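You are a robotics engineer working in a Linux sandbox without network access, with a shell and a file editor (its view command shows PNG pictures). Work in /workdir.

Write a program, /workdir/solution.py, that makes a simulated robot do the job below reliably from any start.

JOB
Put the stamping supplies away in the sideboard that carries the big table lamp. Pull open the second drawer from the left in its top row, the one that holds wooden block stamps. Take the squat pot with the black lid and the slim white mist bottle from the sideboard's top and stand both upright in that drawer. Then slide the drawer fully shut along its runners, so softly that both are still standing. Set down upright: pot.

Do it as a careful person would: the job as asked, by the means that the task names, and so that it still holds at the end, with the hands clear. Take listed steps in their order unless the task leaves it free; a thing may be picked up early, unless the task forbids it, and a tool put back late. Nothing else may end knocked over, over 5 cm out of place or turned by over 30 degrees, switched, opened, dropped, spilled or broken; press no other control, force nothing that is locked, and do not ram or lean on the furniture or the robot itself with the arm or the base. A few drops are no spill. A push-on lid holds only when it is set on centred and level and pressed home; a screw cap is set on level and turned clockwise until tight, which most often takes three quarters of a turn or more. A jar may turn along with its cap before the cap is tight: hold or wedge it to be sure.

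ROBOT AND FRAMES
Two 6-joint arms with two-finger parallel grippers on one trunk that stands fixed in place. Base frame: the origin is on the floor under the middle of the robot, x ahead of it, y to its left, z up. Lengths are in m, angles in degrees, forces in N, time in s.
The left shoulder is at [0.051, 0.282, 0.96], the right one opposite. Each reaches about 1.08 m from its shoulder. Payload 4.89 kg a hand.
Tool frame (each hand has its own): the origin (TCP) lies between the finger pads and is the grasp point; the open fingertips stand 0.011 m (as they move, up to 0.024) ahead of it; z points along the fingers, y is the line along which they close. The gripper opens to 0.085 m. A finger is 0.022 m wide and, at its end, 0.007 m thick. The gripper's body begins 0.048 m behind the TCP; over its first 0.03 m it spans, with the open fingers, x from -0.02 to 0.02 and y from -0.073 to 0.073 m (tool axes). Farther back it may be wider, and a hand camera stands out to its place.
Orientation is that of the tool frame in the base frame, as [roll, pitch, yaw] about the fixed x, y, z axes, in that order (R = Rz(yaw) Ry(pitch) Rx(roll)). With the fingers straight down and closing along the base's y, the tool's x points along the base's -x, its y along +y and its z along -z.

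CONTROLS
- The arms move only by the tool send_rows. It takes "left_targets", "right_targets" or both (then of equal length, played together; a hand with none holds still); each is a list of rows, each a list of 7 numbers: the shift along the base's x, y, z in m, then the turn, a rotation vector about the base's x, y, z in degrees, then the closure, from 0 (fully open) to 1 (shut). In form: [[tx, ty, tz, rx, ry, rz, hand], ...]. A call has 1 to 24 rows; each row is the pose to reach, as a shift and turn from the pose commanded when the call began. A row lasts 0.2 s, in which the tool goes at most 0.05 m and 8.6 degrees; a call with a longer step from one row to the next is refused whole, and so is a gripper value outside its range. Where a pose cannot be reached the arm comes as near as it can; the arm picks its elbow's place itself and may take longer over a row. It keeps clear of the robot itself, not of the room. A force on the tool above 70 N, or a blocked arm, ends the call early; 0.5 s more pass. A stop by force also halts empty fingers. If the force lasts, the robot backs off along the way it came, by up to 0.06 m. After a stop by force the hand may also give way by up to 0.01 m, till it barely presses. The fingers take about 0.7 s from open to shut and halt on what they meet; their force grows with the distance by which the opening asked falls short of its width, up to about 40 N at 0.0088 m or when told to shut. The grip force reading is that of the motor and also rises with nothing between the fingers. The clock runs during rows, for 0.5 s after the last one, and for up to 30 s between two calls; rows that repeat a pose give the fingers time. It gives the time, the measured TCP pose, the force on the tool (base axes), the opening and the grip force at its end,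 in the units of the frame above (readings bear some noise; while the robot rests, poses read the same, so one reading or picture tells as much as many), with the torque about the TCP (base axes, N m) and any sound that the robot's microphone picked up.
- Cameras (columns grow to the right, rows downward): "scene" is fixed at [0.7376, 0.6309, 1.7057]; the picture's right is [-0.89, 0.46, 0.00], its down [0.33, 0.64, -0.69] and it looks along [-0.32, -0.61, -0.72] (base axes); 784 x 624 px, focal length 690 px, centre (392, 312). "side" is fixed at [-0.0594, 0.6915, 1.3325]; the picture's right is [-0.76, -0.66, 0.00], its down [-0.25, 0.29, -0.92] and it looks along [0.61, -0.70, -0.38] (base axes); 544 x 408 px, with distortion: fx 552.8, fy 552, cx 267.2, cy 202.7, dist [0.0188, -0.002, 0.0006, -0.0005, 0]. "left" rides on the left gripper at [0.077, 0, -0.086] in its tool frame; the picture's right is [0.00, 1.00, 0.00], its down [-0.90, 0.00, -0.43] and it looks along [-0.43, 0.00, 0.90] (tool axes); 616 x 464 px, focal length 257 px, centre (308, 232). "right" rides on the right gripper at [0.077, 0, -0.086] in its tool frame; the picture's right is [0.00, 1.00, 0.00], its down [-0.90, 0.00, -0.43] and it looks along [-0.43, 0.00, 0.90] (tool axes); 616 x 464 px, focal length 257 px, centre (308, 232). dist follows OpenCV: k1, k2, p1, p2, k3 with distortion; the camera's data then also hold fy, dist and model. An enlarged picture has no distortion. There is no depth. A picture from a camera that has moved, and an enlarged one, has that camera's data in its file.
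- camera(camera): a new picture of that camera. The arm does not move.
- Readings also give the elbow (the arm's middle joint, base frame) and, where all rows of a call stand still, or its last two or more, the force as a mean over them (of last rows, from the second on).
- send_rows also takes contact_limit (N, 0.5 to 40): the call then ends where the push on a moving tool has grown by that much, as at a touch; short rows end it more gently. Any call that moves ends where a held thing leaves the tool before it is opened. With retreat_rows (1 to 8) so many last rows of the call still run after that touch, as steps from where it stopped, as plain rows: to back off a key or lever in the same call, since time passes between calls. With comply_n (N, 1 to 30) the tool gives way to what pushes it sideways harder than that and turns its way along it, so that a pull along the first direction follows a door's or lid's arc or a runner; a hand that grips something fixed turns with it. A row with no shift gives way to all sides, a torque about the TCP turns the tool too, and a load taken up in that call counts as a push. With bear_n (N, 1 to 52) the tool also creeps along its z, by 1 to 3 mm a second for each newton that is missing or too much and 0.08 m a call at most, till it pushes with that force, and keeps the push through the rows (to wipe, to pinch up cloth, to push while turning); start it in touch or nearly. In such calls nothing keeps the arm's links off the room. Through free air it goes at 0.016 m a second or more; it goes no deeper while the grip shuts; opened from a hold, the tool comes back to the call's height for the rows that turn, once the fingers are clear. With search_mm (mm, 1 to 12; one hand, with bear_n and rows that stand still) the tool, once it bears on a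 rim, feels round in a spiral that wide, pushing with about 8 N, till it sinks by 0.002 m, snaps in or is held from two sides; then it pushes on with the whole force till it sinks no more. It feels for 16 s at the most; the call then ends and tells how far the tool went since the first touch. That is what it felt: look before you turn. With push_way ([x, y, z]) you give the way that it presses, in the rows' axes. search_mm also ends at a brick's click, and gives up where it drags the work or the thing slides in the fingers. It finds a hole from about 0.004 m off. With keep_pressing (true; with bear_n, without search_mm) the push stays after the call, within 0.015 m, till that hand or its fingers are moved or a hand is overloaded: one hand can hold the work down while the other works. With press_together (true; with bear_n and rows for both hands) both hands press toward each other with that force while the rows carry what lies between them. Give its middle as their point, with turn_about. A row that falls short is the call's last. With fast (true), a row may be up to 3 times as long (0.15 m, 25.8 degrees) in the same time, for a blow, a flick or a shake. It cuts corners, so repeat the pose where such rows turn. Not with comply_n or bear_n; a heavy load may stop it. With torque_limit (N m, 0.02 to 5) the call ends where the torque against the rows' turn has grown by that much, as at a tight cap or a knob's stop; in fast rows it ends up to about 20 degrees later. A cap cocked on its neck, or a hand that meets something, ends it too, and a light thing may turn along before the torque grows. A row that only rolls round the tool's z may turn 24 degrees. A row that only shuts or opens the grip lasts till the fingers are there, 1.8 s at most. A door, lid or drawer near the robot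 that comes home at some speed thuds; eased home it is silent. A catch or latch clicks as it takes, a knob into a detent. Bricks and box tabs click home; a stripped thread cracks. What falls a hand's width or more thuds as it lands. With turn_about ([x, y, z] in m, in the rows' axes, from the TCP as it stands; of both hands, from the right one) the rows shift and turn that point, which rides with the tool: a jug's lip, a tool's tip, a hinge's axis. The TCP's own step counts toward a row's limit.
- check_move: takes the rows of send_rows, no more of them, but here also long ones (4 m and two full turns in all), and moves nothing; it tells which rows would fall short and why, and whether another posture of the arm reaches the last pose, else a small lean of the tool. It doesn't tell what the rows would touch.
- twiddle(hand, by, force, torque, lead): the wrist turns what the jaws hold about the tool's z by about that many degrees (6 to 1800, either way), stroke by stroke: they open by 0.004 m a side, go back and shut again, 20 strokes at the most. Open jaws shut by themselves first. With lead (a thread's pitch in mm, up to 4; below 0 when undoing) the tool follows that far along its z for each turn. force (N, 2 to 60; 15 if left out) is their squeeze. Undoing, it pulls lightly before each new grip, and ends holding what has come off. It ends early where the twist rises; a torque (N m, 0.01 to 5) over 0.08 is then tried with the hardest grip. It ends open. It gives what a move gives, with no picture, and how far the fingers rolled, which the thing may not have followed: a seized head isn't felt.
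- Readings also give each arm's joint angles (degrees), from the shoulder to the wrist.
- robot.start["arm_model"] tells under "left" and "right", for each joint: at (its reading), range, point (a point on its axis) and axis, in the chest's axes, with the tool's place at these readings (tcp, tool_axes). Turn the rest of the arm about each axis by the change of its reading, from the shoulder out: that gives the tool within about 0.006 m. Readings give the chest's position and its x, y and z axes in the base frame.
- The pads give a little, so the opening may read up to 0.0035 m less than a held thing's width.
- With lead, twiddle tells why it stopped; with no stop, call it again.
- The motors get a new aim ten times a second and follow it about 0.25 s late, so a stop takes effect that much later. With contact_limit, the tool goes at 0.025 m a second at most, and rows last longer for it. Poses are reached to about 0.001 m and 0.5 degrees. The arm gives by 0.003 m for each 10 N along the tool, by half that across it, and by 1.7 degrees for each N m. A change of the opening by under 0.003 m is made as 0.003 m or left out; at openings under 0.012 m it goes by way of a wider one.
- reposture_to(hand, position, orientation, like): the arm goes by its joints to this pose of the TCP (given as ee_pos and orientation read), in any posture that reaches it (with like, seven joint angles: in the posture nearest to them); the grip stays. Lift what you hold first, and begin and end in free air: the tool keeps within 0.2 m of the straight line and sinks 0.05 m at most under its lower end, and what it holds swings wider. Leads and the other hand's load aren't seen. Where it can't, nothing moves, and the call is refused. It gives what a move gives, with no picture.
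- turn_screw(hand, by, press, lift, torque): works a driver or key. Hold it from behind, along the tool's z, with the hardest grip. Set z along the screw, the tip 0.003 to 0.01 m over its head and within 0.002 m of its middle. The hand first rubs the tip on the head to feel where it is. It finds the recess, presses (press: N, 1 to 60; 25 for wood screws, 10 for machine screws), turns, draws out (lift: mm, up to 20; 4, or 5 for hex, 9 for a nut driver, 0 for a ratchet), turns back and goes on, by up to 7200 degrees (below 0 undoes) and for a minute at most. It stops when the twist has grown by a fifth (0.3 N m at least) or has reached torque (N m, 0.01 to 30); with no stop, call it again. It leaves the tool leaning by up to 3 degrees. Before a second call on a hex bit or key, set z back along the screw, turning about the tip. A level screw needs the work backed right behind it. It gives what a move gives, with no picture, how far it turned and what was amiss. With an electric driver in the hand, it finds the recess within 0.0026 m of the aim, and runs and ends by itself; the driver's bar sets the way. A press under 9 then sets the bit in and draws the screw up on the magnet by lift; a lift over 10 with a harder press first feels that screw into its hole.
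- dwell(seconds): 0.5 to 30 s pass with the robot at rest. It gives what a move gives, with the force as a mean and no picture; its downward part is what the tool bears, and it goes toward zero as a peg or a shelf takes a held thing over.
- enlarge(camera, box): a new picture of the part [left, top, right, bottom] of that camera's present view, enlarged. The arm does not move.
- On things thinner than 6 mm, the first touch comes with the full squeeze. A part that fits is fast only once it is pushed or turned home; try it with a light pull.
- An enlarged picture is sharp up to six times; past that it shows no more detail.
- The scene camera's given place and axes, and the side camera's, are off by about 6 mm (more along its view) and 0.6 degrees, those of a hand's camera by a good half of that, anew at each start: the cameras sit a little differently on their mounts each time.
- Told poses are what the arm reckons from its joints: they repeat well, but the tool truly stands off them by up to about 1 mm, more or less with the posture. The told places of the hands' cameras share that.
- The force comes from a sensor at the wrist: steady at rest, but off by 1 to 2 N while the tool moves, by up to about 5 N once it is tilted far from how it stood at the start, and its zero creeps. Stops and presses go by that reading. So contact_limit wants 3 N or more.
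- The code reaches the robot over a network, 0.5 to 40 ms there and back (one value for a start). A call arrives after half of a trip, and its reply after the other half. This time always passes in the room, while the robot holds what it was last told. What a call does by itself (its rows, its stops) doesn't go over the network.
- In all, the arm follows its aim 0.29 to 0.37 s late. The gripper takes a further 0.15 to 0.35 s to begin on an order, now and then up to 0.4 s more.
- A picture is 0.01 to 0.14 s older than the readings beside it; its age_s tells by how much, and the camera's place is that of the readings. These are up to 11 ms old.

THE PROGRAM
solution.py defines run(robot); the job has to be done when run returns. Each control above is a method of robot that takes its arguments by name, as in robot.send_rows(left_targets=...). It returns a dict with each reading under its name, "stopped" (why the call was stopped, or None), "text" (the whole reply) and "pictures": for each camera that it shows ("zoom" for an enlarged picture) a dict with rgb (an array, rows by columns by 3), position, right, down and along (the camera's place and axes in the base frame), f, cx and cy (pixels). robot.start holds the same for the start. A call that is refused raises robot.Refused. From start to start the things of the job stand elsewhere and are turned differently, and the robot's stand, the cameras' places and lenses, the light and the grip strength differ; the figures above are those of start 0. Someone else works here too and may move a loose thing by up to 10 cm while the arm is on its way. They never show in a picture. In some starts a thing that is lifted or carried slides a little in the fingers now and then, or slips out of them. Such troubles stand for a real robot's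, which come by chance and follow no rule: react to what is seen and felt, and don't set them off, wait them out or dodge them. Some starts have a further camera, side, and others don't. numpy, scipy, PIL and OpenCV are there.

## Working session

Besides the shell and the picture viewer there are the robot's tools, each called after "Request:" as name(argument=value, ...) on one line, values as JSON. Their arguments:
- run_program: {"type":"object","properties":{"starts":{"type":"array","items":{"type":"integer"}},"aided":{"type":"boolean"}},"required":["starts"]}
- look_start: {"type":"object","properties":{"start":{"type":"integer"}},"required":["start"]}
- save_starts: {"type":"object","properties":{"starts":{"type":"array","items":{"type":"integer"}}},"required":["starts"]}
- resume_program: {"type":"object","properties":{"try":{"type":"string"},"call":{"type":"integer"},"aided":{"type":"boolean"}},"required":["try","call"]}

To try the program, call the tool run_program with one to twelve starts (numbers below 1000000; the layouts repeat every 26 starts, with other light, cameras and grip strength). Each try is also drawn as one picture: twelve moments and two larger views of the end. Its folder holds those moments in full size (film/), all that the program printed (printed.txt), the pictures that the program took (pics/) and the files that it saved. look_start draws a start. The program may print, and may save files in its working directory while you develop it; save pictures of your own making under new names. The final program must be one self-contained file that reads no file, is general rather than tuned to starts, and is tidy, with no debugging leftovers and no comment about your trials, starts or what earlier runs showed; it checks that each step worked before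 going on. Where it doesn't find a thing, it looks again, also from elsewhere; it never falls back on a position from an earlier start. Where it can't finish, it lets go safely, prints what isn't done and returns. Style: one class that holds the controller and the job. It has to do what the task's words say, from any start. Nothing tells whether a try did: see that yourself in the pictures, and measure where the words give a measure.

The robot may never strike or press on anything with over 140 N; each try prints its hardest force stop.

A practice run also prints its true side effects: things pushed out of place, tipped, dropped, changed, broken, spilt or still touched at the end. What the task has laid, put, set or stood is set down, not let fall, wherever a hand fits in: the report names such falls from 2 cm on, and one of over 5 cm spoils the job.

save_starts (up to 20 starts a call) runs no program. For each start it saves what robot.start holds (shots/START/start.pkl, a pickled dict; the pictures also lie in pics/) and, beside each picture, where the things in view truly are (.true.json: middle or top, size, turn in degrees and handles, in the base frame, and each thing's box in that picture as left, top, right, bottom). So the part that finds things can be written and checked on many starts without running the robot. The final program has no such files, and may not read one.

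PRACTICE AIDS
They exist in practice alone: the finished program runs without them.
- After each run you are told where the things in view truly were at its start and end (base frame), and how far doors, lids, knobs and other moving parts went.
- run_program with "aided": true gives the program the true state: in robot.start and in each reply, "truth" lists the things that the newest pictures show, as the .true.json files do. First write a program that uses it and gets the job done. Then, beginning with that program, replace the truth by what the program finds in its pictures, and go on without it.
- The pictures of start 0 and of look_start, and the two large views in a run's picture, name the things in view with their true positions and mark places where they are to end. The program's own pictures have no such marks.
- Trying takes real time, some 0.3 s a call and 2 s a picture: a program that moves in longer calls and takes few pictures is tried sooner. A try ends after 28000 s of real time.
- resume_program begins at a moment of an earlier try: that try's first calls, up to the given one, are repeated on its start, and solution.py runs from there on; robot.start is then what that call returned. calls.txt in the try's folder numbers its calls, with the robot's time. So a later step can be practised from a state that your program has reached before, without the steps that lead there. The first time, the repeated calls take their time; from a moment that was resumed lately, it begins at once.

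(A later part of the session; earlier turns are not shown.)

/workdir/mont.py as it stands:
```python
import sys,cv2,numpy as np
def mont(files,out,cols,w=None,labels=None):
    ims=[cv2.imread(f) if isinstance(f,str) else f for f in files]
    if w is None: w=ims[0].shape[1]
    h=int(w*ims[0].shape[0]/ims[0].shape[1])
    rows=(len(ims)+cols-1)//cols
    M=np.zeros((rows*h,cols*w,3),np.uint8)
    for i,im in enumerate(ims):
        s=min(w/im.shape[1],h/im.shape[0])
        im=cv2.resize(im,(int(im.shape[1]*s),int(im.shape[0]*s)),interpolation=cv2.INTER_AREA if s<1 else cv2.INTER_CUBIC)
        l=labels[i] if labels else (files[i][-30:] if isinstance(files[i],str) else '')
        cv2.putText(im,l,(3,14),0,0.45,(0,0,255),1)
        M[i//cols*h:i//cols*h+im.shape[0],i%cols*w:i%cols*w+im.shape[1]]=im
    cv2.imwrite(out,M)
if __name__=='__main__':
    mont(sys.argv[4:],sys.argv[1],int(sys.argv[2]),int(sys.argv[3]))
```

```bash
cd /workdir && cat src/sight.py
```

```text
    # ---------------------------------------------------------------- seeing

    def look(self, hand="right"):
        """A hand camera's picture: maps of warmth, brightness and what the fingers leave free."""
        picture = self.robot.camera(camera=hand)["pictures"][hand]
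        rgb = cv2.GaussianBlur(picture["rgb"].astype(np.float32), (0, 0), 0.8) + 8
        f, cx, cy = picture["f"], picture["cx"] - 0.5, picture["cy"] - 0.5
        turn = np.array([picture[axis] for axis in ("right", "down", "along")]) @ self.axes
        p, a = self.pose(hand)
        eye = self.axes.T @ (np.array(picture["position"]) - self.origin) + a @ self.mount[hand]
        view = SimpleNamespace(eye=eye, lens=np.array([[f, 0, cx], [0, f, cy], [0, 0, 1]]) @ turn)
        free = np.ones(rgb.shape[:2], np.float32)
        for part in self.finger_parts(self.state[f"{hand}_width"]):
            corners = self.pixels(view, p + part @ a.T).astype(np.int32)
            cv2.fillConvexPoly(free, cv2.convexHull(corners), 0)
        view.maps = np.dstack([np.log(rgb[..., 0] / rgb[..., 2]), np.log(rgb.mean(axis=2)), free])
        return view

    @staticmethod
    def finger_parts(opening):
        """The pads, links and palm that hide the view, as corners in the tool frame."""
        y = opening / 2
        tip = 0.022 - 7 * y ** 2
        pad = [(y - 0.001, tip), (y + 0.010, tip), (y - 0.001, tip - 0.04), (y + 0.014, tip - 0.04)]
        link = [(y, tip - 0.035), (y + 0.022, tip - 0.035), (0.008, -0.075), (0.075, -0.075)]
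        palm = [(0, -0.056), (0.03, -0.056), (0, -0.075), (0.03, -0.075)]
        return [np.array([(x, side * y, z) for y, z in part for x in (-half, half)])
                for part, half in ((pad, 0.011), (link, 0.014), (palm, 0.02)) for side in (-1, 1)]

    @staticmethod
    def pixels(view, points):
        rays = (points - view.eye) @ view.lens.T
        return (rays[..., :2] / np.maximum(rays[..., 2:], 1e-3)).astype(np.float32)

    def sample(self, view, points):
        """Warmth, brightness and visibility at a table of points."""
        values = cv2.remap(view.maps, self.pixels(view, points), None, cv2.INTER_LINEAR)
        return values[..., 0], values[..., 1], values[..., 2] > 0.99

    @staticmethod
    def average(marks, visible):
        return (marks * visible).sum(axis=1) / np.maximum(visible.sum(axis=1), 1)

    @staticmethod
    def marks(score, guesses, margin):
        parts = np.array_split(guesses, len(guesses) // 3000 + 1)
        return np.concatenate([score(part, margin) for part in parts])

    def fit(self, score, guesses, spread, margin, tries=3):
        """The best match, as (mark, values): the best guesses, refined by a shrinking search."""
        marks = self.marks(score, guesses, margin)
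        noise = np.random.default_rng(0).normal(size=(100 * guesses.shape[1], guesses.shape[1]))
        matches = []
        for _ in range(tries):
            best = guesses[marks.argmax()]
            marks[(np.abs(guesses - best) <= 4 * np.asarray(spread)).all(axis=1)] = -np.inf
            for scale in (1.0, 0.8, 0.6, 0.4, 0.3, 0.2):
                trials = best + scale * noise * spread
                order = score(trials, max(scale, 0.5) * margin).argsort()
                best = trials[order[-8:]].mean(axis=0)
            matches.append((float(score(best[None], 0.7 * margin)[0]), best))
        return max(matches, key=lambda match: match[0])

    def handle_score(self, view, places, margin):
        """How well a warm wooden bow on a white front shows at each place."""
        bow = [((0, y, 0), (0, 1, 0)) for y in np.linspace(-0.036, 0.036, 7)]
        bow += [((x, y, 0), (1, 0, 0)) for x in (0.013, 0.019, 0.025) for y in (-0.05, 0.05)]
        middle, along = np.array(bow).transpose(1, 0, 2)
        middle = places[:, None] + middle
        across = self.unit(np.cross(along, middle - view.eye))
        sides = []
        for side in (-across, across):
            inner, _, _ = self.sample(view, middle + max(HANDLE_ROD / 2 - margin, 0) * side)
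            outer, _, visible = self.sample(view, middle + (HANDLE_ROD / 2 + margin) * side)
            sides.append(np.tanh((inner - outer) / 0.3) * visible)
        return np.minimum(*sides).mean(axis=1)

    def surface(self, view, foot, axis, heights, radii, turns):
        """Points on round bodies. A turn of 0 faces the eye, 1 or -1 is on the silhouette,
        2 or -2 is on the far side."""
        sight = view.eye - foot
        flat = sight - axis * (sight * axis).sum(axis=1, keepdims=True)
        toward = self.unit(flat)
        rim = np.arccos(np.minimum(radii / np.linalg.norm(flat, axis=1, keepdims=True), 1))
        beyond = np.maximum(np.abs(turns) - 1, 0)
        angles = np.sign(turns) * (rim * (np.abs(turns) - beyond) + (np.pi - rim) * beyond)
        return (foot[:, None] + heights[:, None] * axis[:, None]
                + (radii * np.cos(angles))[..., None] * toward[:, None]
                + (radii * np.sin(angles))[..., None] * np.cross(axis, toward)[:, None])

    def silhouette(self, view, name, foot, axis, grow):
        """Points round the silhouette of a thing that is grown by so much."""
        heights, radii = THINGS[name].outline.T
        along = np.repeat(np.linspace(0.008, heights[-1] - 0.006, 8), 2)
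        sides = np.tile([-1.0, 1.0], 8)
        points = [self.surface(view, foot, axis, along, np.interp(along, heights, radii) + grow, sides)]
        level = ((view.eye - foot) * axis).sum(axis=1, keepdims=True)
        arc = np.array([-0.75, -0.45, -0.15, 0.15, 0.45, 0.75])
        for end, out in ((0, -1), (-1, 1)):
            turns = np.where(out * (level - heights[end]) > 0, 2 * np.sign(arc) - arc, arc)
            points.append(self.surface(view, foot, axis, np.full(6, heights[end] + out * grow),
                                       np.full(6, radii[end] + grow), turns))
        return np.concatenate(points, axis=1)

    def thing_score(self, view, name, foot, axis, margin, share):
        """How well a thing shows at each foot and axis: its edge, its lack of colour, its shades.
        The mark fades where less than the given share of its silhouette is in sight."""
        shape, (wood_warm, wood_light) = THINGS[name], view.wood
        inner = self.sample(view, self.silhouette(view, name, foot, axis, -margin))
        outer = self.sample(view, self.silhouette(view, name, foot, axis, margin))
        step = np.maximum((outer[0] - inner[0]) / 0.2, np.abs(outer[1] - inner[1]) / 0.8)
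        shown = inner[2] & outer[2]
        edge = self.average(np.tanh(step), shown) * np.minimum(shown.mean(axis=1) / share, 1)
        heights, turns = self.grid(shape.light + shape.dark, np.linspace(-0.6, 0.6, 5)).T
        radii = np.interp(heights, *shape.outline.T)
        warm, light, free = self.sample(view, self.surface(view, foot, axis, heights, radii, turns))
        plain = np.clip(np.minimum(wood_warm - warm, warm - wood_warm + 0.85) / 0.15, 0, 1)
        if shape.dark:
            count = 5 * len(shape.light)
            label = np.sort(light[:, :count], axis=1)[:, -count // 3, None]
            shades = self.average(np.clip((label - light[:, count:]) / 0.5, 0, 1), free[:, count:])
            shades *= np.clip(label[:, 0] - wood_light + 1.2, 0, 1)
        else:
            shades = self.average(np.clip((light - wood_light) / 0.3 + 1.7, 0, 1), free) ** 2
        return edge * (0.1 + 0.9 * self.average(plain, free)) * (0.1 + 0.9 * shades)

    def ground(self, support, step):
        """A grid of places on the sideboard's top or on the floor of the open drawer."""
        if support == TOP:
            places = self.grid(np.arange(0.02, 0.41, step), np.arange(-0.9, 0.2, step), [TOP])
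            return places[(places[:, 1] < -0.2) | (places[:, 0] < 0.15)]
        return self.grid(np.arange(0.07 - self.opened, 0.03, step), np.arange(-0.135, 0.136, step),
                         [DRAWER_FLOOR])

    def look_at(self, support):
        """A picture together with the warmth and brightness of a support's bare wood."""
        view = self.look()
        warm, light, visible = self.sample(view, self.ground(support, 0.015)[None])
        if not visible.any():
            warm, light, visible = view.maps[..., 0], view.maps[..., 1], view.maps[..., 2] > 0
        view.support, view.wood = support, (np.median(warm[visible]), np.median(light[visible]))
        return view

    def match(self, view, name, guesses, share):
        """The best match for a thing on a support. Guesses are (x, y) for one that stands,
        and (x, y, direction) for one that lies."""
        heights, radii = THINGS[name].outline.T

        def poses(values):
            place = np.insert(values[:, :2], 2, view.support, axis=1)
            if values.shape[1] == 2:
                return place, np.tile(UP, (len(values), 1))
            axis = np.column_stack([np.cos(values[:, 2]), np.sin(values[:, 2]), 0 * values[:, 2]])
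            return place + radii[0] * UP - heights[-1] / 2 * axis, axis

        mark, values = self.fit(lambda v, margin: self.thing_score(view, name, *poses(v), margin, share),
                                guesses, [0.003, 0.003, 0.1][:guesses.shape[1]], 0.005)
        foot, axis = poses(values[None])
        return SimpleNamespace(name=name, foot=foot[0], axis=axis[0], support=view.support,
                               mark=mark, values=values)

    def recognise(self, view, names):
        """Note which of the named things show on a support; the plainest is taken first."""
        names = list(names)
        while names:
            self.blank(view)
            places = self.ground(view.support, 0.006)
            warm, _, visible = self.sample(view, places[:, None] + 0.02 * UP)
            standing = places[(visible & (warm < view.wood[0] - 0.08))[:, 0], :2]
            if len(standing) == 0:
                return
            lying = np.array([(*place, turn) for place in standing[::2] for turn in np.arange(0, 6.2, 0.21)])
            matches = [self.match(view, name, guesses, share)
                       for name in names for guesses, share in ((standing, 0.65), (lying, 0.9))]
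            best = max(matches, key=lambda thing: thing.mark)
            if best.mark < GOOD_MATCH:
                return
            self.seen[best.name] = best
            names.remove(best.name)

    def blank(self, view):
        """Mark the parts of a picture that show known things as explained."""
        mask = np.zeros(view.maps.shape[:2], np.uint8)
        for thing in self.seen.values():
            if thing.support == view.support:
                points = self.silhouette(view, thing.name, thing.foot[None], thing.axis[None], 0.002)[0]
                if ((points - view.eye) @ view.lens[2]).min() > 0.02:
                    cv2.fillConvexPoly(mask, cv2.convexHull(self.pixels(view, points).astype(np.int32)), 1)
        view.maps[mask > 0, 2] = 0

    def note_stamps(self, view):
        """Note where block stamps show: a dark motif on plain wood, in stacks of two in the drawer."""
        self.blank(view)
        places = self.ground(view.support, 0.004) + STAMP_HEIGHT * UP
        if view.support == DRAWER_FLOOR:
            places += [0.04, 0, STAMP_HEIGHT]
        angles = np.radians(np.arange(0, 360, 30))
        ring = np.column_stack([np.cos(angles), np.sin(angles), 0 * angles])
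        motif = np.vstack([radius * ring for radius in (0.003, 0.007, 0.011)])
        warm, light, visible = self.sample(view, places[:, None] + 0.02 * ring)
        dark = np.sort(self.sample(view, places[:, None] + motif)[1], axis=1)[:, :12].mean(axis=1)
        marks = light.min(axis=1) - dark + np.minimum(warm.mean(axis=1) - view.wood[0], 0.15)
        marks *= (visible & (warm > view.wood[0] - 0.1)).all(axis=1)
        stamps = self.stamps[view.support]
        for place in places[np.argsort(-marks)[:np.count_nonzero(marks > 0.52)]]:
            if all(np.linalg.norm(place - stamp) > 0.045 for stamp in stamps):
                stamps.append(place)

    def calibrate(self, view):
        """Find how far the right camera sits off its told place, from where it sees the fingers."""
        p, a = self.pose()
        start, end, inward = np.array(FINGER_EDGES).transpose(1, 0, 2)
        edge = np.vstack([start + share * (end - start) for share in np.linspace(0, 1, 5)])
        inward = np.tile(self.unit(inward), (5, 1))
        edge, inward = (np.vstack([part, part * [1, -1, 1]]) @ a.T for part in (edge, inward))

        def score(shifts, margin):
            points = p + edge - (shifts @ a.T)[:, None]
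            finger, behind = (self.sample(view, points + s * margin * inward)[1] for s in (1, -1))
            return (np.tanh((behind - finger) / 0.6) * (np.minimum(finger, behind) > 0)).mean(axis=1)

        shifts = self.grid(*(np.arange(-span, span, 0.0015) for span in (0.012, 0.009, 0.021)))
        mark, shift = self.fit(score, shifts, [0.0008] * 3, 0.0015)
        if mark > GOOD_MATCH:
            self.mount["right"] += shift
        return mark > GOOD_MATCH

    def see_handle_row(self):
        """The places of the top row's handles, from the left end on; empty if that end isn't seen."""
        view = self.look("left")
        guesses = self.grid(np.arange(0.38, 0.76, 0.004), np.arange(-0.3, 0.95, 0.006), [HANDLE[2]])
        row = []
        while len(guesses):
            mark, place = self.fit(partial(self.handle_score, view), guesses, [0.003, 0.003, 0], 0.005)
            if mark < GOOD_MATCH:
                break
            row.append(place)
            guesses = guesses[np.abs(guesses[:, 1] - place[1]) > DRAWER_PITCH / 2]
        row = np.array(sorted(row, key=lambda place: -place[1]))
        if len(row) < 2 or np.abs(np.linalg.norm(np.diff(row, axis=0), axis=1) - DRAWER_PITCH).max() > 0.03:
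            return []
        strip = row[0] + self.grid([0.05, 0.08, 0.11], [0.0], [TOP - HANDLE[2]])
        left = self.unit(row[0] - row[-1])
        warm, _, visible = self.sample(view, np.array([strip + 0.16 * left, strip + 0.225 * left]))
        ends = visible.all() and np.median(warm[0]) - np.median(warm[1]) > 0.1
        return row if ends else []

    def see_handle(self):
        """Where the drawer's handle is, seen from close by; None if it doesn't show."""
        guesses = HANDLE + self.grid(np.arange(-0.27, 0.04, 0.004), np.arange(-0.04, 0.041, 0.008), [0])
        mark, place = self.fit(partial(self.handle_score, self.look()), guesses, [0.003, 0.003, 0], 0.004)
        return place if mark > GOOD_MATCH else None

    def edge_score(self, view, name, foot, axis):
        """How sharply a close thing's sides, foot and bands show at each foot and axis."""
        heights, radii = THINGS[name].outline.T
        along, sides = self.grid(np.arange(0.004, heights[-1], 0.003), [-1, 1]).T
        bands, turns = self.grid([0, *THINGS[name].bands], np.linspace(-0.75, 0.75, 11)).T
        outline = partial(np.interp, xp=heights, fp=radii)
        inner, outer = (
            self.sample(view, self.surface(view, foot, axis, np.r_[along, bands - grow],
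                                           np.r_[outline(along) + grow, outline(bands)], np.r_[sides, turns]))
            for grow in (-0.0014, 0.0014))
        sloped = np.abs(outline(along + 0.002) - outline(along - 0.002)) > 0.001
        weights = np.r_[1 + 2 * sloped, np.full(len(bands), 2)]
        step = np.hypot((inner[0] - outer[0]) / 0.2, (inner[1] - outer[1]) / 0.6)
        return self.average(np.tanh(step), (inner[2] & outer[2]) * weights)

    def see_hold(self, way, shifts, tips=()):
        """Look how the held thing sits in the fingers: shifted along a way, perhaps tipped."""
        view, (p, a), held = self.look(), self.pose(), self.held
        shifts, tips = self.grid(shifts, [0, *tips]).T
        turns = Rotation.from_rotvec(np.outer(tips, [0, 1, 0]), degrees=True)
        foot = PADS + turns.apply(held.foot - PADS + np.outer(shifts, a.T @ way))
        axis = turns.apply(held.axis)
        marks = self.edge_score(view, held.name, p + foot @ a.T, axis @ a.T) * np.where(tips, 0.85, 1)
        if marks.max() > FAIR_MATCH:
            held.foot, held.axis = foot[marks.argmax()], axis[marks.argmax()]
```

```bash
cd /workdir && cat src/plan.py && cat src/dev.py src/tail.py
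```

```text
    # ---------------------------------------------------------------- planning

    @staticmethod
    def choose(options, wanted, least):
        """Of (gap, plan) pairs, the first plan with the wanted gap, else the roomiest, or None."""
        best = None
        for gap, plan in options:
            if gap >= wanted:
                return plan
            if gap > least:
                least, best = gap + 0.001, plan
        return best

    def plan_grasp(self, thing):
        """How to take a thing so that it can go on from there, or None."""
        shape = THINGS[thing.name]
        upright = thing.axis[2] > 0.9
        if upright:
            liked = (10, 40, -20)[self.misses % 3]
            headings = sorted(range(-120, 121, 15), key=lambda heading: abs(heading - liked))
            turns = [self.leaning(tilt, heading) for tilt in shape.tilts for heading in headings]
        else:
            heading = np.degrees(np.arctan2(thing.axis[1], thing.axis[0]))
            turns = [self.leaning(sign * tilt, heading + 90 + 90 * sign)
                     for tilt in (45, 30, 15, 0) for sign in (-1, 1)]

        def options():
            for a in turns:
                p = thing.foot + shape.hold * thing.axis - a @ PADS
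                path = self.way_out((p, a), thing.support)
                load = SimpleNamespace(name=thing.name, foot=a.T @ (thing.foot - p), axis=a.T @ thing.axis)
                for opening in (FULL_OPENING, shape.width + 0.016):
                    gap = self.clearance(path, opening, thing.name)
                    if gap > 0 and (upright or self.plan_landing(path[0], load, TOP)):
                        yield gap, SimpleNamespace(thing=thing, path=path, opening=opening, load=load)

        return self.choose(options(), 0.012 if upright else 0.004, 0.002)

    def plan_route(self, pose, load):
        """Stops (x, y, z, heading) that take a thing, as low as can be, to the edge over the drawer."""
        start = np.r_[(pose[0] + pose[1] @ load.foot)[:2], self.heading(pose[1])]
        lane = [stop for stop in LANE[:-1] if stop[1] > start[1] + 0.02] + LANE[-1:]
        chance = np.random.default_rng(0)
        detours = [chance.uniform((0.06, -0.88, -45), (0.3, -0.33, 100), (count, 3))
                   for count in [0] + [1] * 150 + [2] * 600]
        routes = [np.vstack([start, detour, lane]) for detour in detours]
        routes.sort(key=lambda stops: np.linalg.norm(np.diff(stops, axis=0) * [1, 1, 0.001], axis=1).sum())

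        def gap(stops):
            path = [self.holding(load, stop[:3], stop[3]) for stop in stops]
            return self.clearance(path, THINGS[load.name].width, load.name, load)

        first = np.insert(start, 2, TOP + 0.02)
        wanted = np.clip(gap([first]) - 0.002, 0.001, 0.014)
        for lift in (0.02, 0.045, 0.09, 0.155):
            for route in routes[:150]:
                stops = np.insert(route, 2, TOP + lift, axis=1)
                if gap([first, *stops]) > wanted:
                    return stops
        return None

    def plan_landing(self, pose, load, support):
        """The way from a pose to a free spot on a support, with the held thing upright; or None."""
        p, a = pose
        width = THINGS[load.name].width
        swing = 0.06 * (1 - (a @ load.axis)[2])

        def options(choices):
            for x, y, heading in choices:
                spot = np.array([x, y, support])
                landed = self.holding(load, spot, heading)
                gap = self.clearance(self.way_out(landed, support), width + 0.02, load.name)
                if gap > 0:
                    near = self.raised(landed, landed[0][2] + 0.018)
                    height = max(near[0][2] + swing, p[2])
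                    path = [self.raised(pose, height), self.raised(near, height),
                            self.raised(near, min(height, landed[0][2] + 0.045))]
                    gap = min(gap, self.clearance([*path, near], width, load.name, load),
                              self.clearance([pose, path[0]], width, load.name) + 0.008)
                    yield gap, SimpleNamespace(path=path, spot=spot, heading=heading)

        if support == TOP:
            here = (p + a @ PADS)[:2]
            spots = np.vstack([here, self.grid([0.06, 0.1, 0.15, 0.2], np.arange(-0.85, -0.3, 0.06))])
            spots = sorted(spots[spots[:, 0] > 0.045], key=lambda spot: np.linalg.norm(spot - here))
            headings = self.heading(a) + np.array(sorted(range(-180, 180, 20), key=abs))
            groups = [self.grid([x], [y], headings) for x, y in spots]
        else:
            depths = np.array([0.13, 0.145, 0.12, 0.16, 0.175]) - self.opened
            groups = [self.grid(depths, [y], [105, 112, 98, 120, 90, 75]) for y in DRAWER_SPOTS]
        return next(filter(None, (self.choose(options(group), 0.015, 0.005) for group in groups)), None)

import pickle,re,builtins,copy,time,traceback
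_LOG=[]
def print(*a,**k): _LOG.append(' '.join(str(x) for x in a))
np.set_printoptions(precision=4,suppress=True,linewidth=200)
class Dev:
    N={'pot':'primer pot','bottle':'ink mist bottle'}
    def __init__(s,r):
        s.r=r;s.start=r.start;s.Refused=r.Refused;s.T={};s.log=[];s.n=0;s.job=None;s.where=[];s.note(r.start,'start',{})
    def note(s,rep,what,kw):
        for t in rep.get('truth') or []:
            if 'centre' in t: s.T[t['name']]=t
        if what=='check_move':
            if 'fall short' in rep['text']: print('#',s.n,'check',rep['text'][:200])
            return
        j=s.job
        extra=[l[:150] for l in rep['text'].split('\n') if not re.match(r'(t:|left_|right_|chest|(left|right) joints allow)',l) and l.strip()]
        if what in('send_rows','dwell'):
            h='left' if 'left_targets' in kw else 'right'
            print('#',s.n,'t',rep['t'],h[0],len(kw.get(h+'_targets',[])),np.round(j.axes.T@(np.array(rep[h+'_ee_pos'])-j.origin),4),'F',rep[h+'_force'],'w',rep[h+'_width'],'q',[int(x) for x in rep[h+'_joint angles']],extra or '')
        if rep.get('pictures'):
            e=dict(n=s.n,pics={k:{a:(cv2.imencode('.png',b,[cv2.IMWRITE_PNG_COMPRESSION,1])[1] if a=='rgb' else b) for a,b in v.items()} for k,v in rep['pictures'].items() if k in('left','right','zoom')},truth=rep.get('truth'),T=dict(s.T),where=list(s.where))
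            if j: e.update(job=copy.deepcopy({k:v for k,v in j.__dict__.items() if k not in('robot','state') and not callable(v)}),state={k:v for k,v in j.state.items() if k not in('pictures','truth','text','arm_model')})
            else: e.update(state={k:v for k,v in rep.items() if k not in('pictures','truth','text')})
            s.log.append(e)
    def __getattr__(s,name):
        def f(**kw):
            rep=getattr(s.r,name)(**kw);s.n+=1;s.note(rep,name,kw);return rep
        return f
    def centre(s,name):
        t=s.T.get(s.N[name]);j=s.job
        return (j.axes.T@(np.array(t['centre'])-j.origin),t['tilt']) if t else (np.full(3,np.nan),-1)
    def thing(s,t):
        c,tilt=s.centre(t.name)
        return f"{t.name} {t.foot.round(3)} up {t.axis[2]:.1f} mark {t.mark:.2f} err {((t.foot+t.axis*THINGS[t.name].outline[-1,0]/2-c)*1e3).round(0)} tilt {tilt};"
    def report(s,name,args,out):
        j=s.job
        if name=='recognise': return ' '.join(s.thing(t) for t in j.seen.values())
        if name=='note_stamps': return np.array(j.stamps[args[0].support]).round(2).tolist()
        if name=='calibrate': return f"{out} {j.mount['right']}"
        if name=='track': return f"{out} {s.thing(s.last)}"
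        if name=='see_hold':
            p,a=j.pose();H=j.held;c,tilt=s.centre(H.name)
            return f"{out} len {np.linalg.norm(PADS-H.foot):.3f} tilt {np.degrees(np.arccos(min(1,(a@H.axis)[2]))):.0f} true {(a.T@(c-p)*1e3).round(0)} {tilt} err {((p+a@(H.foot+H.axis*THINGS[H.name].outline[-1,0]/2)-c)*1e3).round(0)} mark {s.edge.max():.2f}"
        if name=='plan_grasp': return out and f"{out.thing.name} heading {j.heading(out.path[0][1]):.0f} tilt {np.degrees(np.arccos(-out.path[0][1][2,2])):.0f} open {out.opening}"
        if name=='plan_landing': return out and f"{out.spot} {out.heading:.0f}"
        if name=='plan_route': return out if out is None else out.round(3).tolist()
        if name=='gauge_drawer': return f"{out} {j.opened:.4f} {s.fitted[0]:.2f}"
        if name=='see_handle_row': return np.array(out).round(3).tolist()
        return out
    def attach(s,j):
        s.job=j
        def wrap(name):
            g=getattr(j,name)
            def f(*a,**k):
                s.where.append(name);t0=time.process_time()
                try: out=g(*a,**k)
                finally: s.where.pop()
                if name=='match': s.last=out
                elif name=='fit': s.fitted=out
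                elif name=='edge_score': s.edge=out
                elif not(name=='plan_landing' and 'plan_grasp' in s.where) and not(name=='travel' and out):
                    dt=time.process_time()-t0
                    print(' '*len(s.where),s.n,name,s.report(name,a,out),f'cpu {dt:.1f}' if dt>1 and name[:4] in('plan','reco','see_') else '')
                return out
            setattr(j,name,f)
        for n in 'match fit edge_score recognise note_stamps calibrate track see_hold plan_grasp plan_landing plan_route gauge_drawer see_handle_row see_handle travel take_handle pick carry lower set_down find_sideboard open_drawer stow_things shut_drawer'.split():
            if hasattr(j,n): wrap(n)
    def save(s):
        pickle.dump(s.log,open('log.pkl','wb'));open('log.txt','w').write('\n'.join(_LOG)+'\n');builtins.print(_LOG[-1]);_LOG.clear()

def run(robot):
    d=Dev(robot);j=PutAway(d);d.attach(j)
    try: j.run()
    except Exception: print(traceback.format_exc())
    finally: d.save()


def run(robot):
    PutAway(robot).run()
```

```bash
cd /workdir && cat src/job.py
```

```text
    # ---------------------------------------------------------------- the drawer

    def find_sideboard(self):
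        """Count the top row's handles from its left end and set the frame on the second."""
        for view in LEFT_VIEWS:
            self.move(self.station(*view), hand="left")
            row = self.see_handle_row()
            if len(row):
                break
        parked = self.move(*(self.station(*stop) for stop in LEFT_PARKING), hand="left")
        if not (parked and len(row)):
            return False
        dx, dy, _ = row[0] - row[-1]
        yaw = np.degrees(np.arctan2(-dx, dy))
        self.origin, self.axes = row[1] * [1, 1, 0], self.spin(yaw if abs(yaw) > YAW_NOISE else 0)
        return True

    def find_handle(self):
        """Look at the handle from before it, if need be from other distances."""
        for back in (0.06, 0.09, 0.04):
            place = self.see_handle() if self.travel(self.handle_pose(back)) else None
            if place is not None:
                return place
        return None

    def gauge_drawer(self):
        """See how far the drawer stands open."""
        place = self.find_handle()
        if place is not None:
            self.opened = -place[0]
        return place is not None

    def take_handle(self):
        if not self.move(self.handle_pose(), step=0.005, contact_limit=8):
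            return False
        self.fingers(0)
        return abs(self.width() - HANDLE_ROD) < 0.005

    def leave_handle(self):
        self.fingers(HANDLE_OPENING)
        p, a = self.pose()
        self.move((p - 0.06 * a[:, 2], a), step=0.012)

    def slide(self, goal, step, **limits):
        """Move the gripped drawer along its runners. Tells whether nothing stopped it."""
        p, a = self.pose()
        self.move((p + [self.opened - goal, 0, 0], a), step=step, **limits)
        self.opened += p[0] - self.pose()[0][0]
        return not self.state["stopped"] and self.width() > HANDLE_ROD / 2

    def open_drawer(self):
        self.fingers(CALIBRATION_OPENING)
        for back in (0.08, 0.12):
            if self.travel(self.handle_pose(back)) and self.calibrate(self.look()):
                break
        self.fingers(HANDLE_OPENING)
        place = self.find_handle()
        if place is None:
            return False
        self.origin += self.axes @ (place - HANDLE)
        for _ in range(3):
            if self.take_handle():
                for _ in range(4):
                    if self.opened > STROKE - 0.002 or not self.slide(STROKE, 0.012):
                        break
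            self.leave_handle()
            if self.gauge_drawer() and self.opened > STROKE - 0.015:
                return self.holds_stamps()
        return False

    def holds_stamps(self):
        for view in VIEWS[DRAWER_FLOOR]:
            if not self.stamps[DRAWER_FLOOR] and self.travel(self.station(*view)):
                self.note_stamps(self.look_at(DRAWER_FLOOR))
        return bool(self.stamps[DRAWER_FLOOR])

    def shut_drawer(self):
        """Push the drawer in slowly and creep the last stretch, till it is felt to be home."""
        self.fingers(HANDLE_OPENING)
        self.gauge_drawer()
        for _ in range(3):
            if self.take_handle() and (self.opened < 0.015 or self.slide(0.012, 0.008)):
                for _ in range(6):
                    before = self.opened
                    free = self.slide(before - 0.019, 0.0008, contact_limit=10)
                    if not free and before - self.opened < 0.001:
                        break
            self.leave_handle()
            if self.gauge_drawer() and self.opened < 0.003:
                return self.move(self.handle_pose(0.14))
        return False

    # ---------------------------------------------------------------- the things

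    def locate(self):
        """Look for the things whose places aren't known, first on the support under the hand."""
        supports = sorted(VIEWS, key=lambda support: support != self.searching)
        stations = [(rank > 0, support, view)
                    for support in supports for rank, view in enumerate(VIEWS[support])]
        for _, support, station in sorted(stations, key=lambda entry: entry[0]):
            missing = [name for name in THINGS if name not in self.seen]
            if not missing:
                return
            self.fingers(FULL_OPENING)
            if self.travel(self.station(*station)):
                view = self.look_at(support)
                self.recognise(view, missing)
                self.note_stamps(view)

    def forget(self, support):
        """Things on a support may have moved: they are to be looked for again."""
        self.seen = {name: thing for name, thing in self.seen.items() if thing.support != support}
        self.searching = support

    def track(self, view, thing):
        """A thing's small shift from its noted place, or None if it is no longer there."""
        steps = np.arange(-0.04, 0.041, 0.004)
        guesses = thing.values + self.grid(steps, steps, [0.0])[:, :len(thing.values)]
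        again = self.match(view, thing.name, guesses, 0.4)
        shift = again.foot - thing.foot
        return shift if again.mark > FAIR_MATCH and np.linalg.norm(shift) < 0.012 else None

    def pick(self, grasp):
        """Come down round a thing, looking all the way, and shut the fingers on it."""
        thing, (goal, back, above) = grasp.thing, grasp.path
        self.fingers(grasp.opening)
        if not self.travel(above):
            return False
        for index, (p, a) in enumerate([*self.trace([above, back], 0.04, 90), goal]):
            view = self.look_at(thing.support)
            shift = self.track(view, thing)
            if index == 0:
                self.note_stamps(view)
            if shift is None or not self.move((p + shift, a), step=0.005, contact_limit=5):
                self.withdraw()
                return False
        self.fingers(0)
        if abs(self.width() - THINGS[thing.name].width) > 0.008:
            self.release()
            return False
        self.held = grasp.load
        self.see_hold(np.cross(a[:, 1], UP), np.arange(-0.008, 0.0081, 0.001))
        self.seen.pop(thing.name)
        self.placed.discard(thing.name)
        return True

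    def holds(self):
        return self.width() > 0.016

    def check_hold(self):
        """Look whether the held thing has slid or tipped. False if it has left the fingers."""
        if self.holds():
            self.see_hold(-UP, np.arange(-0.006, 0.06, 0.001), [*range(-36, -11, 3), *range(12, 37, 3)])
        return self.holds()

    def release(self):
        self.fingers((THINGS[self.held.name].width if self.held else self.width()) + 0.02)
        self.held = None
        self.withdraw()

    def carry(self, stops):
        """Take the held thing over the top in short legs. False once it has shifted in the fingers."""
        foot, axis = self.held.foot, self.held.axis
        path = [self.holding(self.held, stop[:3], stop[3]) for stop in stops]
        for leg in self.trace([self.pose(), *path], 0.12, 45):
            if not (self.move(leg, step=0.016, turn=5) and self.check_hold()):
                return False
            if np.linalg.norm(self.held.foot - foot) > 0.012 or self.held.axis @ axis < 0.99:
                return False
        return True

    def lower(self, support):
        """Go straight down till the held thing is felt to stand."""
        for limit in (4, 6, 8):
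            p, a = self.pose()
            height = (p + a @ self.held.foot)[2] - support
            if not self.holds() or (height < 0.004 and self.state["stopped"]):
                return
            self.move((p - (height + 0.02) * UP, a), step=0.003, contact_limit=limit)

    def set_down(self, support):
        """Stand the held thing on a free spot of a support and let go. False if there is no way."""
        landing = self.plan_landing(self.pose(), self.held, support)
        if landing is None:
            return False
        if self.move(*landing.path, step=0.025, turn=7) and self.check_hold():
            p, a = self.holding(self.held, landing.spot, landing.heading)
            self.move((np.r_[p[:2], self.pose()[0][2]], a), step=0.01, contact_limit=4)
        self.lower(support)
        name, stands = self.held.name, self.holds()
        self.release()
        self.forget(DRAWER_FLOOR if stands and support == DRAWER_FLOOR else None if stands else support)
        if stands and support == TOP:
            self.seen[name] = SimpleNamespace(name=name, foot=landing.spot, axis=UP, support=TOP,
                                              values=landing.spot[:2], mark=1)
        elif stands:
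            self.placed.add(name)
        return True

    def deliver(self, grasp):
        """Take the held thing to the drawer. One that lay, or that shifts on the way, is
        first stood up, to be taken anew."""
        support = grasp.thing.support
        if support == TOP and grasp.thing.axis[2] > 0.9:
            stops = self.plan_route(self.pose(), self.held)
            if stops is not None and self.carry(stops):
                support = DRAWER_FLOOR
        if not (self.holds() and (self.set_down(support) or self.set_down(TOP))):
            self.let_go()
            self.forget(self.support())

    def let_go(self):
        """Put down what is held right where the hand is, and take the hand away."""
        if self.held:
            self.lower(self.support())
        self.release()

    def effort(self, grasp):
        """How high a thing has to be carried."""
        if grasp.thing.support != TOP or grasp.thing.axis[2] < 0.9:
            return TOP
        stops = self.plan_route(grasp.path[0], grasp.load)
        return np.inf if stops is None else stops[0, 2]

    def stow_things(self):
        for _ in range(16):
            self.locate()
            inside = [name for name, thing in self.seen.items()
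                      if thing.support == DRAWER_FLOOR and thing.axis[2] > 0.9]
            waiting = [self.seen[name] for name in THINGS
                       if name in self.seen and not (name in inside and name in self.placed)]
            grasps = [grasp for grasp in map(self.plan_grasp, waiting) if grasp]
            if not grasps:
                return len(inside) == len(THINGS)
            grasp = min(grasps, key=self.effort)
            if self.pick(grasp):
                self.deliver(grasp)
            else:
                self.misses += 1
                self.forget(grasp.thing.support)
        return False

    # ---------------------------------------------------------------- the job

    def run(self):
        steps = [("find the drawer", self.find_sideboard),
                 ("pull open the drawer with the block stamps", self.open_drawer),
                 ("stand the pot and the bottle in the drawer", self.stow_things),
                 ("shut the drawer", self.shut_drawer)]
        for index, (_, step) in enumerate(steps):
            try:
                done = step()
            except self.robot.Refused as refusal:
                print("A call was refused:", refusal)
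                done = False
                self.let_go()
            if not done:
                print("Not done:", "; ".join(words for words, _ in steps[index:]))
                return
        print("The pot and the bottle stand in the drawer, and it is shut.")
```

View /workdir/start0/pics/000_scene.png

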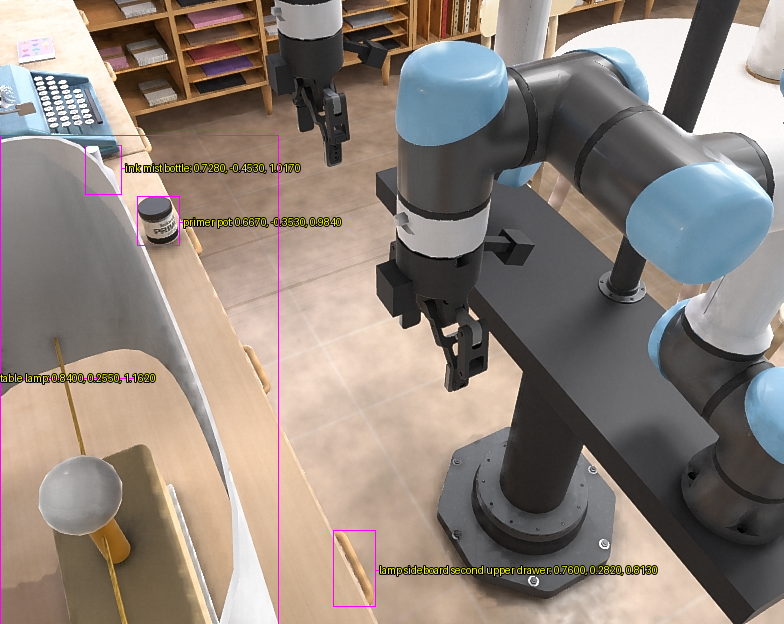

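```bash
cd /workdir && cat off.py chk.py sh.sh k1.py p1.py && ls runs | tail -30
```

```text
# offline harness: replays logged pictures into the class
import re,os,glob,time,pickle,copy,numpy as np,cv2
from mont import mont
from scipy.spatial.transform import Rotation as R
np.set_printoptions(precision=4,suppress=True,linewidth=200)
G={}
exec(''.join(open('/workdir/src/'+f+'.py').read() for f in os.environ.get('PARTS','head motion sight plan job').split()),G)
globals().update({k:v for k,v in G.items() if k[0]!='_'})
class Fake:
    def __init__(s,start): s.start=start
    def camera(s,camera): return {'pictures':{camera:s.pic}}
def runs(*pats): return [d.split('/')[-1] for p in pats for d in sorted(glob.glob(f'/workdir/runs/{p}*'),key=lambda s:(s.split('_')[0],int(s.split('start')[-1])))]
def frames(run,where=None):
    L=pickle.load(open(f'/workdir/runs/{run}/log.pkl','rb'))
    for e in L[1:]:
        if where and not set(where)&set(e['where']): continue
        for h,p in e['pics'].items():
            if h=='zoom': continue
            p['rgb']=cv2.imdecode(p['rgb'],1)
            j=PutAway(Fake({}));j.__dict__.update(e['job']);j.state=e['state'];j.robot.pic=p
            e['bgr']=p['rgb'][:,:,::-1].copy()
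            yield e,h,j
NAMES={'pot':'primer pot','bottle':'ink mist bottle'}
def centre(e,j,n):
    t=e['T'].get(NAMES[n]);return (j.axes.T@(np.array(t['centre'])-j.origin),t['tilt']) if t else (None,None)
def dots(j,v,im,P,c,s=1):
    for u in j.pixels(v,P).reshape(-1,2): cv2.circle(im,(int((u[0]+.5)*s),int((u[1]+.5)*s)),1,c,-1)
# digest of dev logs: anything unusual
import pickle,sys,re,glob,numpy as np
for pat in sys.argv[1:]:
  for d in sorted(glob.glob(f'/workdir/runs/{pat}*'),key=lambda s:(s.split('_')[0],int(s.split('start')[-1]))):
    L=open(d+'/log.txt').read().split('\n');print(d.split('/')[-1],end=': ')
    prev=None;out=[];marks=[];errs=[]
    for l in L:
        s=l.strip()
        if re.search('leant|thud|Trace|Error|refused|Not done|blocked|left the tool|fall short|click',s): out.append(re.sub(r' q \[[^]]*\]','',s)[:230])
        elif re.match(r'\d+ (pick|carry|lower|set_down|take_handle|travel|gauge_drawer|calibrate) False',s) or re.match(r'\d+ (track|plan_\w+|see_handle) None',s): out.append(s[:110])
        if re.match(r'\d+ (set_down|plan_grasp)',s): prev=None
        m=re.match(r'(\d+) see_hold (\w+) len (\S+) tilt (\S+) true \[(.*?)\] (\S+) err \[(.*?)\]',s)
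        if m and 'nan' not in m[5]:
            t=np.array(m[5].split(),float);e=np.array(m[7].split(),float)
            if prev is None: prev=t
            if np.linalg.norm(t-prev)>3 or np.linalg.norm(e)>8: out.append(s[:125])
            prev=t
        if re.match(r'\d+ (recognise|track)',s):
            for m in re.finditer(r'(pot|bottle) \[.*?\] up (\S+) mark (\S+) err \[(.*?)\]',s):
                e=np.linalg.norm(np.array(m[4].split(),float))
                if ' None' not in s: marks.append(float(m[3]));errs.append(e)
    if len(sys.argv)>9: pass
    st=[re.search(r'\[\[.*',l) for l in L if 'note_stamps' in l and '0.98]' in l]
    print('minmark',min(marks,default=0),'maxerr',np.round(np.nanmax(errs+[0])),'stamps',st and st[-1][0].count('0.98]'),'shut',[l.split()[3] for l in L if 'gauge_drawer' in l])
    P=pickle.load(open(d+'/log.pkl','rb'));last={}
    for e in P[1:]:
        if 'shut_drawer' in e['where']: break
        for t in e['truth'] or []:
            if 'centre' not in t or not re.search('pot|bottle',t['name']): continue
            c=np.array(t['centre']);H=e['job']['held'];held=H is not None and H.name in t['name']
            if held: last.pop(t['name'],0);continue
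            if t['name'] in last and np.linalg.norm(c-last[t['name']][0])>.006: out.append(f"MOVED {t['name']} between {last[t['name']][1]} and {e['n']} by {(c-last[t['name']][0]).round(3)} tilt {t['tilt']} tcp dist {np.linalg.norm(c-e['state']['right_ee_pos']):.2f} {e['where']}")
            last[t['name']]=c,e['n']
    for o in out: print('     ',o)
#!/bin/bash
awk -v a=$2 -v b=$3 '{n=($1=="#")?$2:$1} n>=a&&n<=b' /workdir/runs/$1/log.txt | sed -E 's/ q \[[^]]*\]//; s/stopped in row ([0-9]+) \(right hand\): the force on the tool changed.*/TOUCH \1/' | cut -c1-${4:-190}
from off import *
import sys
res={}
for r in runs(*sys.argv[1:]):
    for e,h,j in frames(r,['pick']):
        if j.held: continue
        p,a=j.pose();n=min(j.seen,key=lambda n:np.linalg.norm((j.seen[n].foot-p)[:2]));t=j.seen[n];c,tilt=centre(e,j,n)
        if np.linalg.norm((c-t.foot)[:2])>.012 or tilt>0: continue
        v=j.look_at(t.support);st=np.arange(-.04,.041,.004)
        m=j.match(v,n,t.values+j.grid(st,st),.4)
        st=np.arange(-.012,.0121,.001);g=m.foot+j.grid(st,st,[0])
        s=j.edge_score(v,n,g,np.tile(UP,(len(g),1)));f=g[np.argsort(s)[-4:]].mean(0)
        d=j.spin(j.heading(a)).T
        res.setdefault((n,round((p[2]-t.support)/.034)),[]).append(np.r_[(d@(m.foot-c))[:2]*1e3,(d@(f-c))[:2]*1e3,m.mark,s.max()])
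for k,q in sorted(res.items()):
    q=np.array(q);print(k,len(q),'mean',q[:,:4].mean(0).round(1),'sd',q[:,:4].std(0).round(1),'max',np.abs(q[:,:4]).max(0).round(1),'min marks',q[:,4:].min(0).round(2))
# offline planner test over random positions and stands
import os,sys
os.environ['PARTS']='head motion sight plan job'
from off import *
rng=np.random.default_rng(int(sys.argv[1]));N=int(sys.argv[2])
def job(hx,hy):
    j=PutAway(Fake({}));j.origin=np.array([hx,hy,0]);j.opened=.24
    j.stamps[DRAWER_FLOOR]=[np.array([.02,y,.819]) for y in(-.11,-.04,.04,.11)]
    return j
def T(n,x,y,s=TOP): return SimpleNamespace(name=n,foot=np.array([x,y,s]),axis=UP,support=s)
if __name__=='__main__':
  for hx in():
    for hy in(.232,.332):
        j=job(hx,hy);o=[]
        for op in(0,.12,.24):
            j.opened=op;o+=[j.clearance([j.handle_pose(b)],.028,wary=True) for b in(0,.06,.14)]
        print(hx,hy,np.round(o,3),[round(j.clearance([j.station(*v)],.085,wary=True),3) for s in VIEWS for v in VIEWS[s]+[GATE]])
  for k in range(N):
    j=job(rng.choice([.508,.558,.608]),rng.uniform(.232,.332))
    while 1:
        P=rng.uniform((.05,-.87),(.38,-.36),(2,2))
        if np.linalg.norm(P[0]-P[1])>.09:break
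    j.seen={'pot':T('pot',*P[0]),'bottle':T('bottle',*P[1])};t0=time.time();out=[]
    for step in range(2):
        gs=[g for g in map(j.plan_grasp,[t for t in j.seen.values() if t.support==TOP]) if g]
        if not gs: out.append('NOGRASP');break
        g=min(gs,key=j.effort);n=g.thing.name;j.seen.pop(n)
        r=j.plan_route(g.path[0],g.load)
        if r is None: out.append(n+' NOROUTE');break
        L=j.plan_landing(j.holding(g.load,r[-1,:3],r[-1,3]),g.load,DRAWER_FLOOR)
        if L is None: out.append(n+' NOLAND');break
        out.append(f"{n} h{j.heading(g.path[0][1]):.0f} t{np.degrees(np.arccos(-g.path[0][1][2,2])):.0f} o{g.opening:.2f} gap {j.clearance(g.path,g.opening,n):.3f} lift {r[0,2]-TOP:.2f} n{len(r)} -> {L.spot[:2].round(3)} {L.heading:.0f}")
        j.seen[n]=T(n,*L.spot)
    print(j.origin[:2].round(2),P.round(2).tolist(),' | '.join(out),f'{time.time()-t0:.1f}s')
007_start0
007_start1
007_start10
007_start12
007_start14
007_start23
007_start6
007_start9
008_start1
008_start10
008_start14
008_start9
009_start0
009_start1
010_start10
010_start14
010_start2
010_start23
010_start3
010_start4
010_start5
010_start9
011_start11
011_start12
011_start13
011_start15
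011_start16
011_start6
011_start7
011_start8
```

```bash
cd /workdir && for d in runs/009* runs/010* runs/011*; do echo "$(basename $d): TOP $(grep note_stamps $d/log.txt | grep '0.98\]' | tail -1 | sed 's/.*note_stamps//; s/, 0.98//g') | DRW $(grep note_stamps $d/log.txt | grep '0.82\]' | tail -1 | sed 's/.*note_stamps//; s/, 0.82//g') | $(grep -m1 recognise $d/log.txt | sed -E 's/.*recognise//; s/ up [^;]*;//g; s/ 0.95 *\]/]/g; s/ +/ /g')"; done; grep -h "fall short" runs/010*/log.txt runs/011*/log.txt | cut -c1-260 | head
```

```text
009_start0: TOP  [[0.33, -0.71], [0.33, -0.61]]  | DRW  [[0.03, -0.11], [0.03, 0.04], [0.03, 0.11]]  |  bottle [ 0.126 -0.739 ] pot [ 0.063 -0.637 ] 
009_start1: TOP  [[0.33, -0.56]]  | DRW  [[0.02, 0.04], [0.02, 0.11], [0.02, -0.11]]  |  pot [ 0.093 -0.857 ] bottle [ 0.265 -0.784 ] 
010_start10: TOP  [[0.32, -0.53], [0.32, -0.42]]  | DRW  [[0.02, 0.04], [0.03, -0.1], [0.02, 0.11]]  |  bottle [ 0.17 -0.454 ] pot [ 0.243 -0.576 ] 
010_start14: TOP  [[0.32, -0.61], [0.32, -0.71]]  | DRW  [[0.02, 0.04], [0.02, 0.11], [0.02, -0.11]]  |  pot [ 0.079 -0.664 ] bottle [ 0.334 -0.831 ] 
010_start2: TOP  [[0.32, -0.57], [0.32, -0.68]]  | DRW  [[0.02, -0.11], [0.02, 0.11], [0.02, 0.04]]  |  pot [ 0.2 -0.776 ] bottle [ 0.071 -0.846 ] 
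010_start23: TOP  [[0.32, -0.49], [0.32, -0.6]]  | DRW  [[0.02, 0.04], [0.02, -0.11], [0.02, 0.11]]  |  bottle [ 0.193 -0.577 ] pot [ 0.099 -0.585 ] 
010_start3: TOP  [[0.32, -0.76]]  | DRW  [[0.02, 0.04], [0.01, -0.11], [0.02, 0.11]]  |  bottle [ 0.195 -0.651 ] pot [ 0.078 -0.722 ] 
010_start4: TOP  [[0.27, -0.46]]  | DRW  [[0.02, 0.04], [0.03, -0.11], [0.02, 0.11]]  |  bottle [ 0.202 -0.555 ] pot [ 0.126 -0.742 ] 
010_start5: TOP  [[0.32, -0.58], [0.32, -0.67]]  | DRW  [[0.02, 0.04], [0.02, 0.11], [0.02, -0.11]]  |  pot [ 0.184 -0.486 ] bottle [ 0.318 -0.775 ] 
010_start9: TOP  [[0.32, -0.36], [0.32, -0.46]]  | DRW  [[0.02, 0.04], [0.02, -0.1], [0.03, 0.11]]  |  bottle [ 0.192 -0.359 ] pot [ 0.082 -0.75 ] 
011_start11: TOP  [[0.33, -0.44], [0.32, -0.34], [0.3, -0.5]]  | DRW  [[0.02, 0.04], [0.02, -0.11], [0.02, 0.11]]  |  pot [ 0.195 -0.398 ] bottle [ 0.275 -0.748 ] 
011_start12: TOP  [[0.32, -0.48], [0.32, -0.38], [0.31, -0.44]]  | DRW  [[0.02, 0.04], [0.02, 0.11], [0.02, -0.1]]  |  pot [ 0.078 -0.641 ] bottle [ 0.366 -0.635 ] 
011_start13: TOP  [[0.32, -0.56], [0.32, -0.66]]  | DRW  [[0.02, 0.04], [0.02, -0.1], [0.02, 0.11]]  |  bottle [ 0.051 -0.811 ] pot [ 0.198 -0.821 ] 
011_start15: TOP  [[0.32, -0.53], [0.32, -0.63]]  | DRW  [[0.02, 0.04], [0.02, -0.1], [0.02, 0.11]]  |  pot [ 0.144 -0.437 ] bottle [ 0.059 -0.841 ] 
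011_start16: TOP  [[0.32, -0.59], [0.33, -0.69]]  | DRW  [[0.02, 0.04], [0.02, -0.1], [0.02, 0.11]]  |  pot [ 0.154 -0.731 ] bottle [ 0.244 -0.633 ] 
011_start6: TOP  [[0.32, -0.46], [0.32, -0.36], [0.32, -0.52], [0.31, -0.42]]  | DRW  [[0.02, 0.04], [0.02, -0.11], [0.02, 0.11]]  |  pot [ 0.063 -0.431 ] bottle [ 0.381 -0.67 ] 
011_start7: TOP  [[0.27, -0.46], [0.27, -0.56], [0.02, -0.22]]  | DRW  [[0.02, 0.04], [0.02, -0.1], [0.02, 0.11]]  |  pot [ 0.127 -0.382 ] bottle [ 0.067 -0.663 ] 
011_start8: TOP  [[0.32, -0.4], [0.32, -0.49]]  | DRW  [[0.02, 0.04], [0.02, -0.11], [0.02, 0.11]]  |  bottle [ 0.188 -0.705 ] pot [ 0.336 -0.617 ] 
# 21 check right hand would fall short: row 1, 2 (row 1: the arm would meet the other arm; short by 0.045 m and 0.0 degrees; another posture of the arm reaches the last pose)
# 22 check right hand would fall short: row 1, 2 (row 1: the arm would meet the other arm; short by 0.045 m and 0.0 degrees; another posture of the arm reaches the last pose)
# 23 check right hand would fall short: row 1 (row 1: the arm would meet the other arm; short by 0.045 m and 0.0 degrees; another posture of the arm reaches the last pose)
# 24 check right hand would fall short: row 1 (row 1: the arm would meet the other arm; short by 0.045 m and 0.0 degrees; another posture of the arm reaches the last pose)
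# 109 check right hand would fall short: row 1, 2 (row 1: the arm would meet the other arm; short by 0.039 m and 24.0 degrees; another posture of the arm reaches the last pose)
# 110 check right hand would fall short: row 2, 3 (row 2: the arm would meet the other arm; short by 0.039 m and 24.0 degrees; another posture of the arm reaches the last pose)
# 111 check right hand would fall short: row 3, 4 (row 3: the arm would meet the other arm; short by 0.02 m and 6.0 degrees; another posture of the arm reaches the last pose)
```

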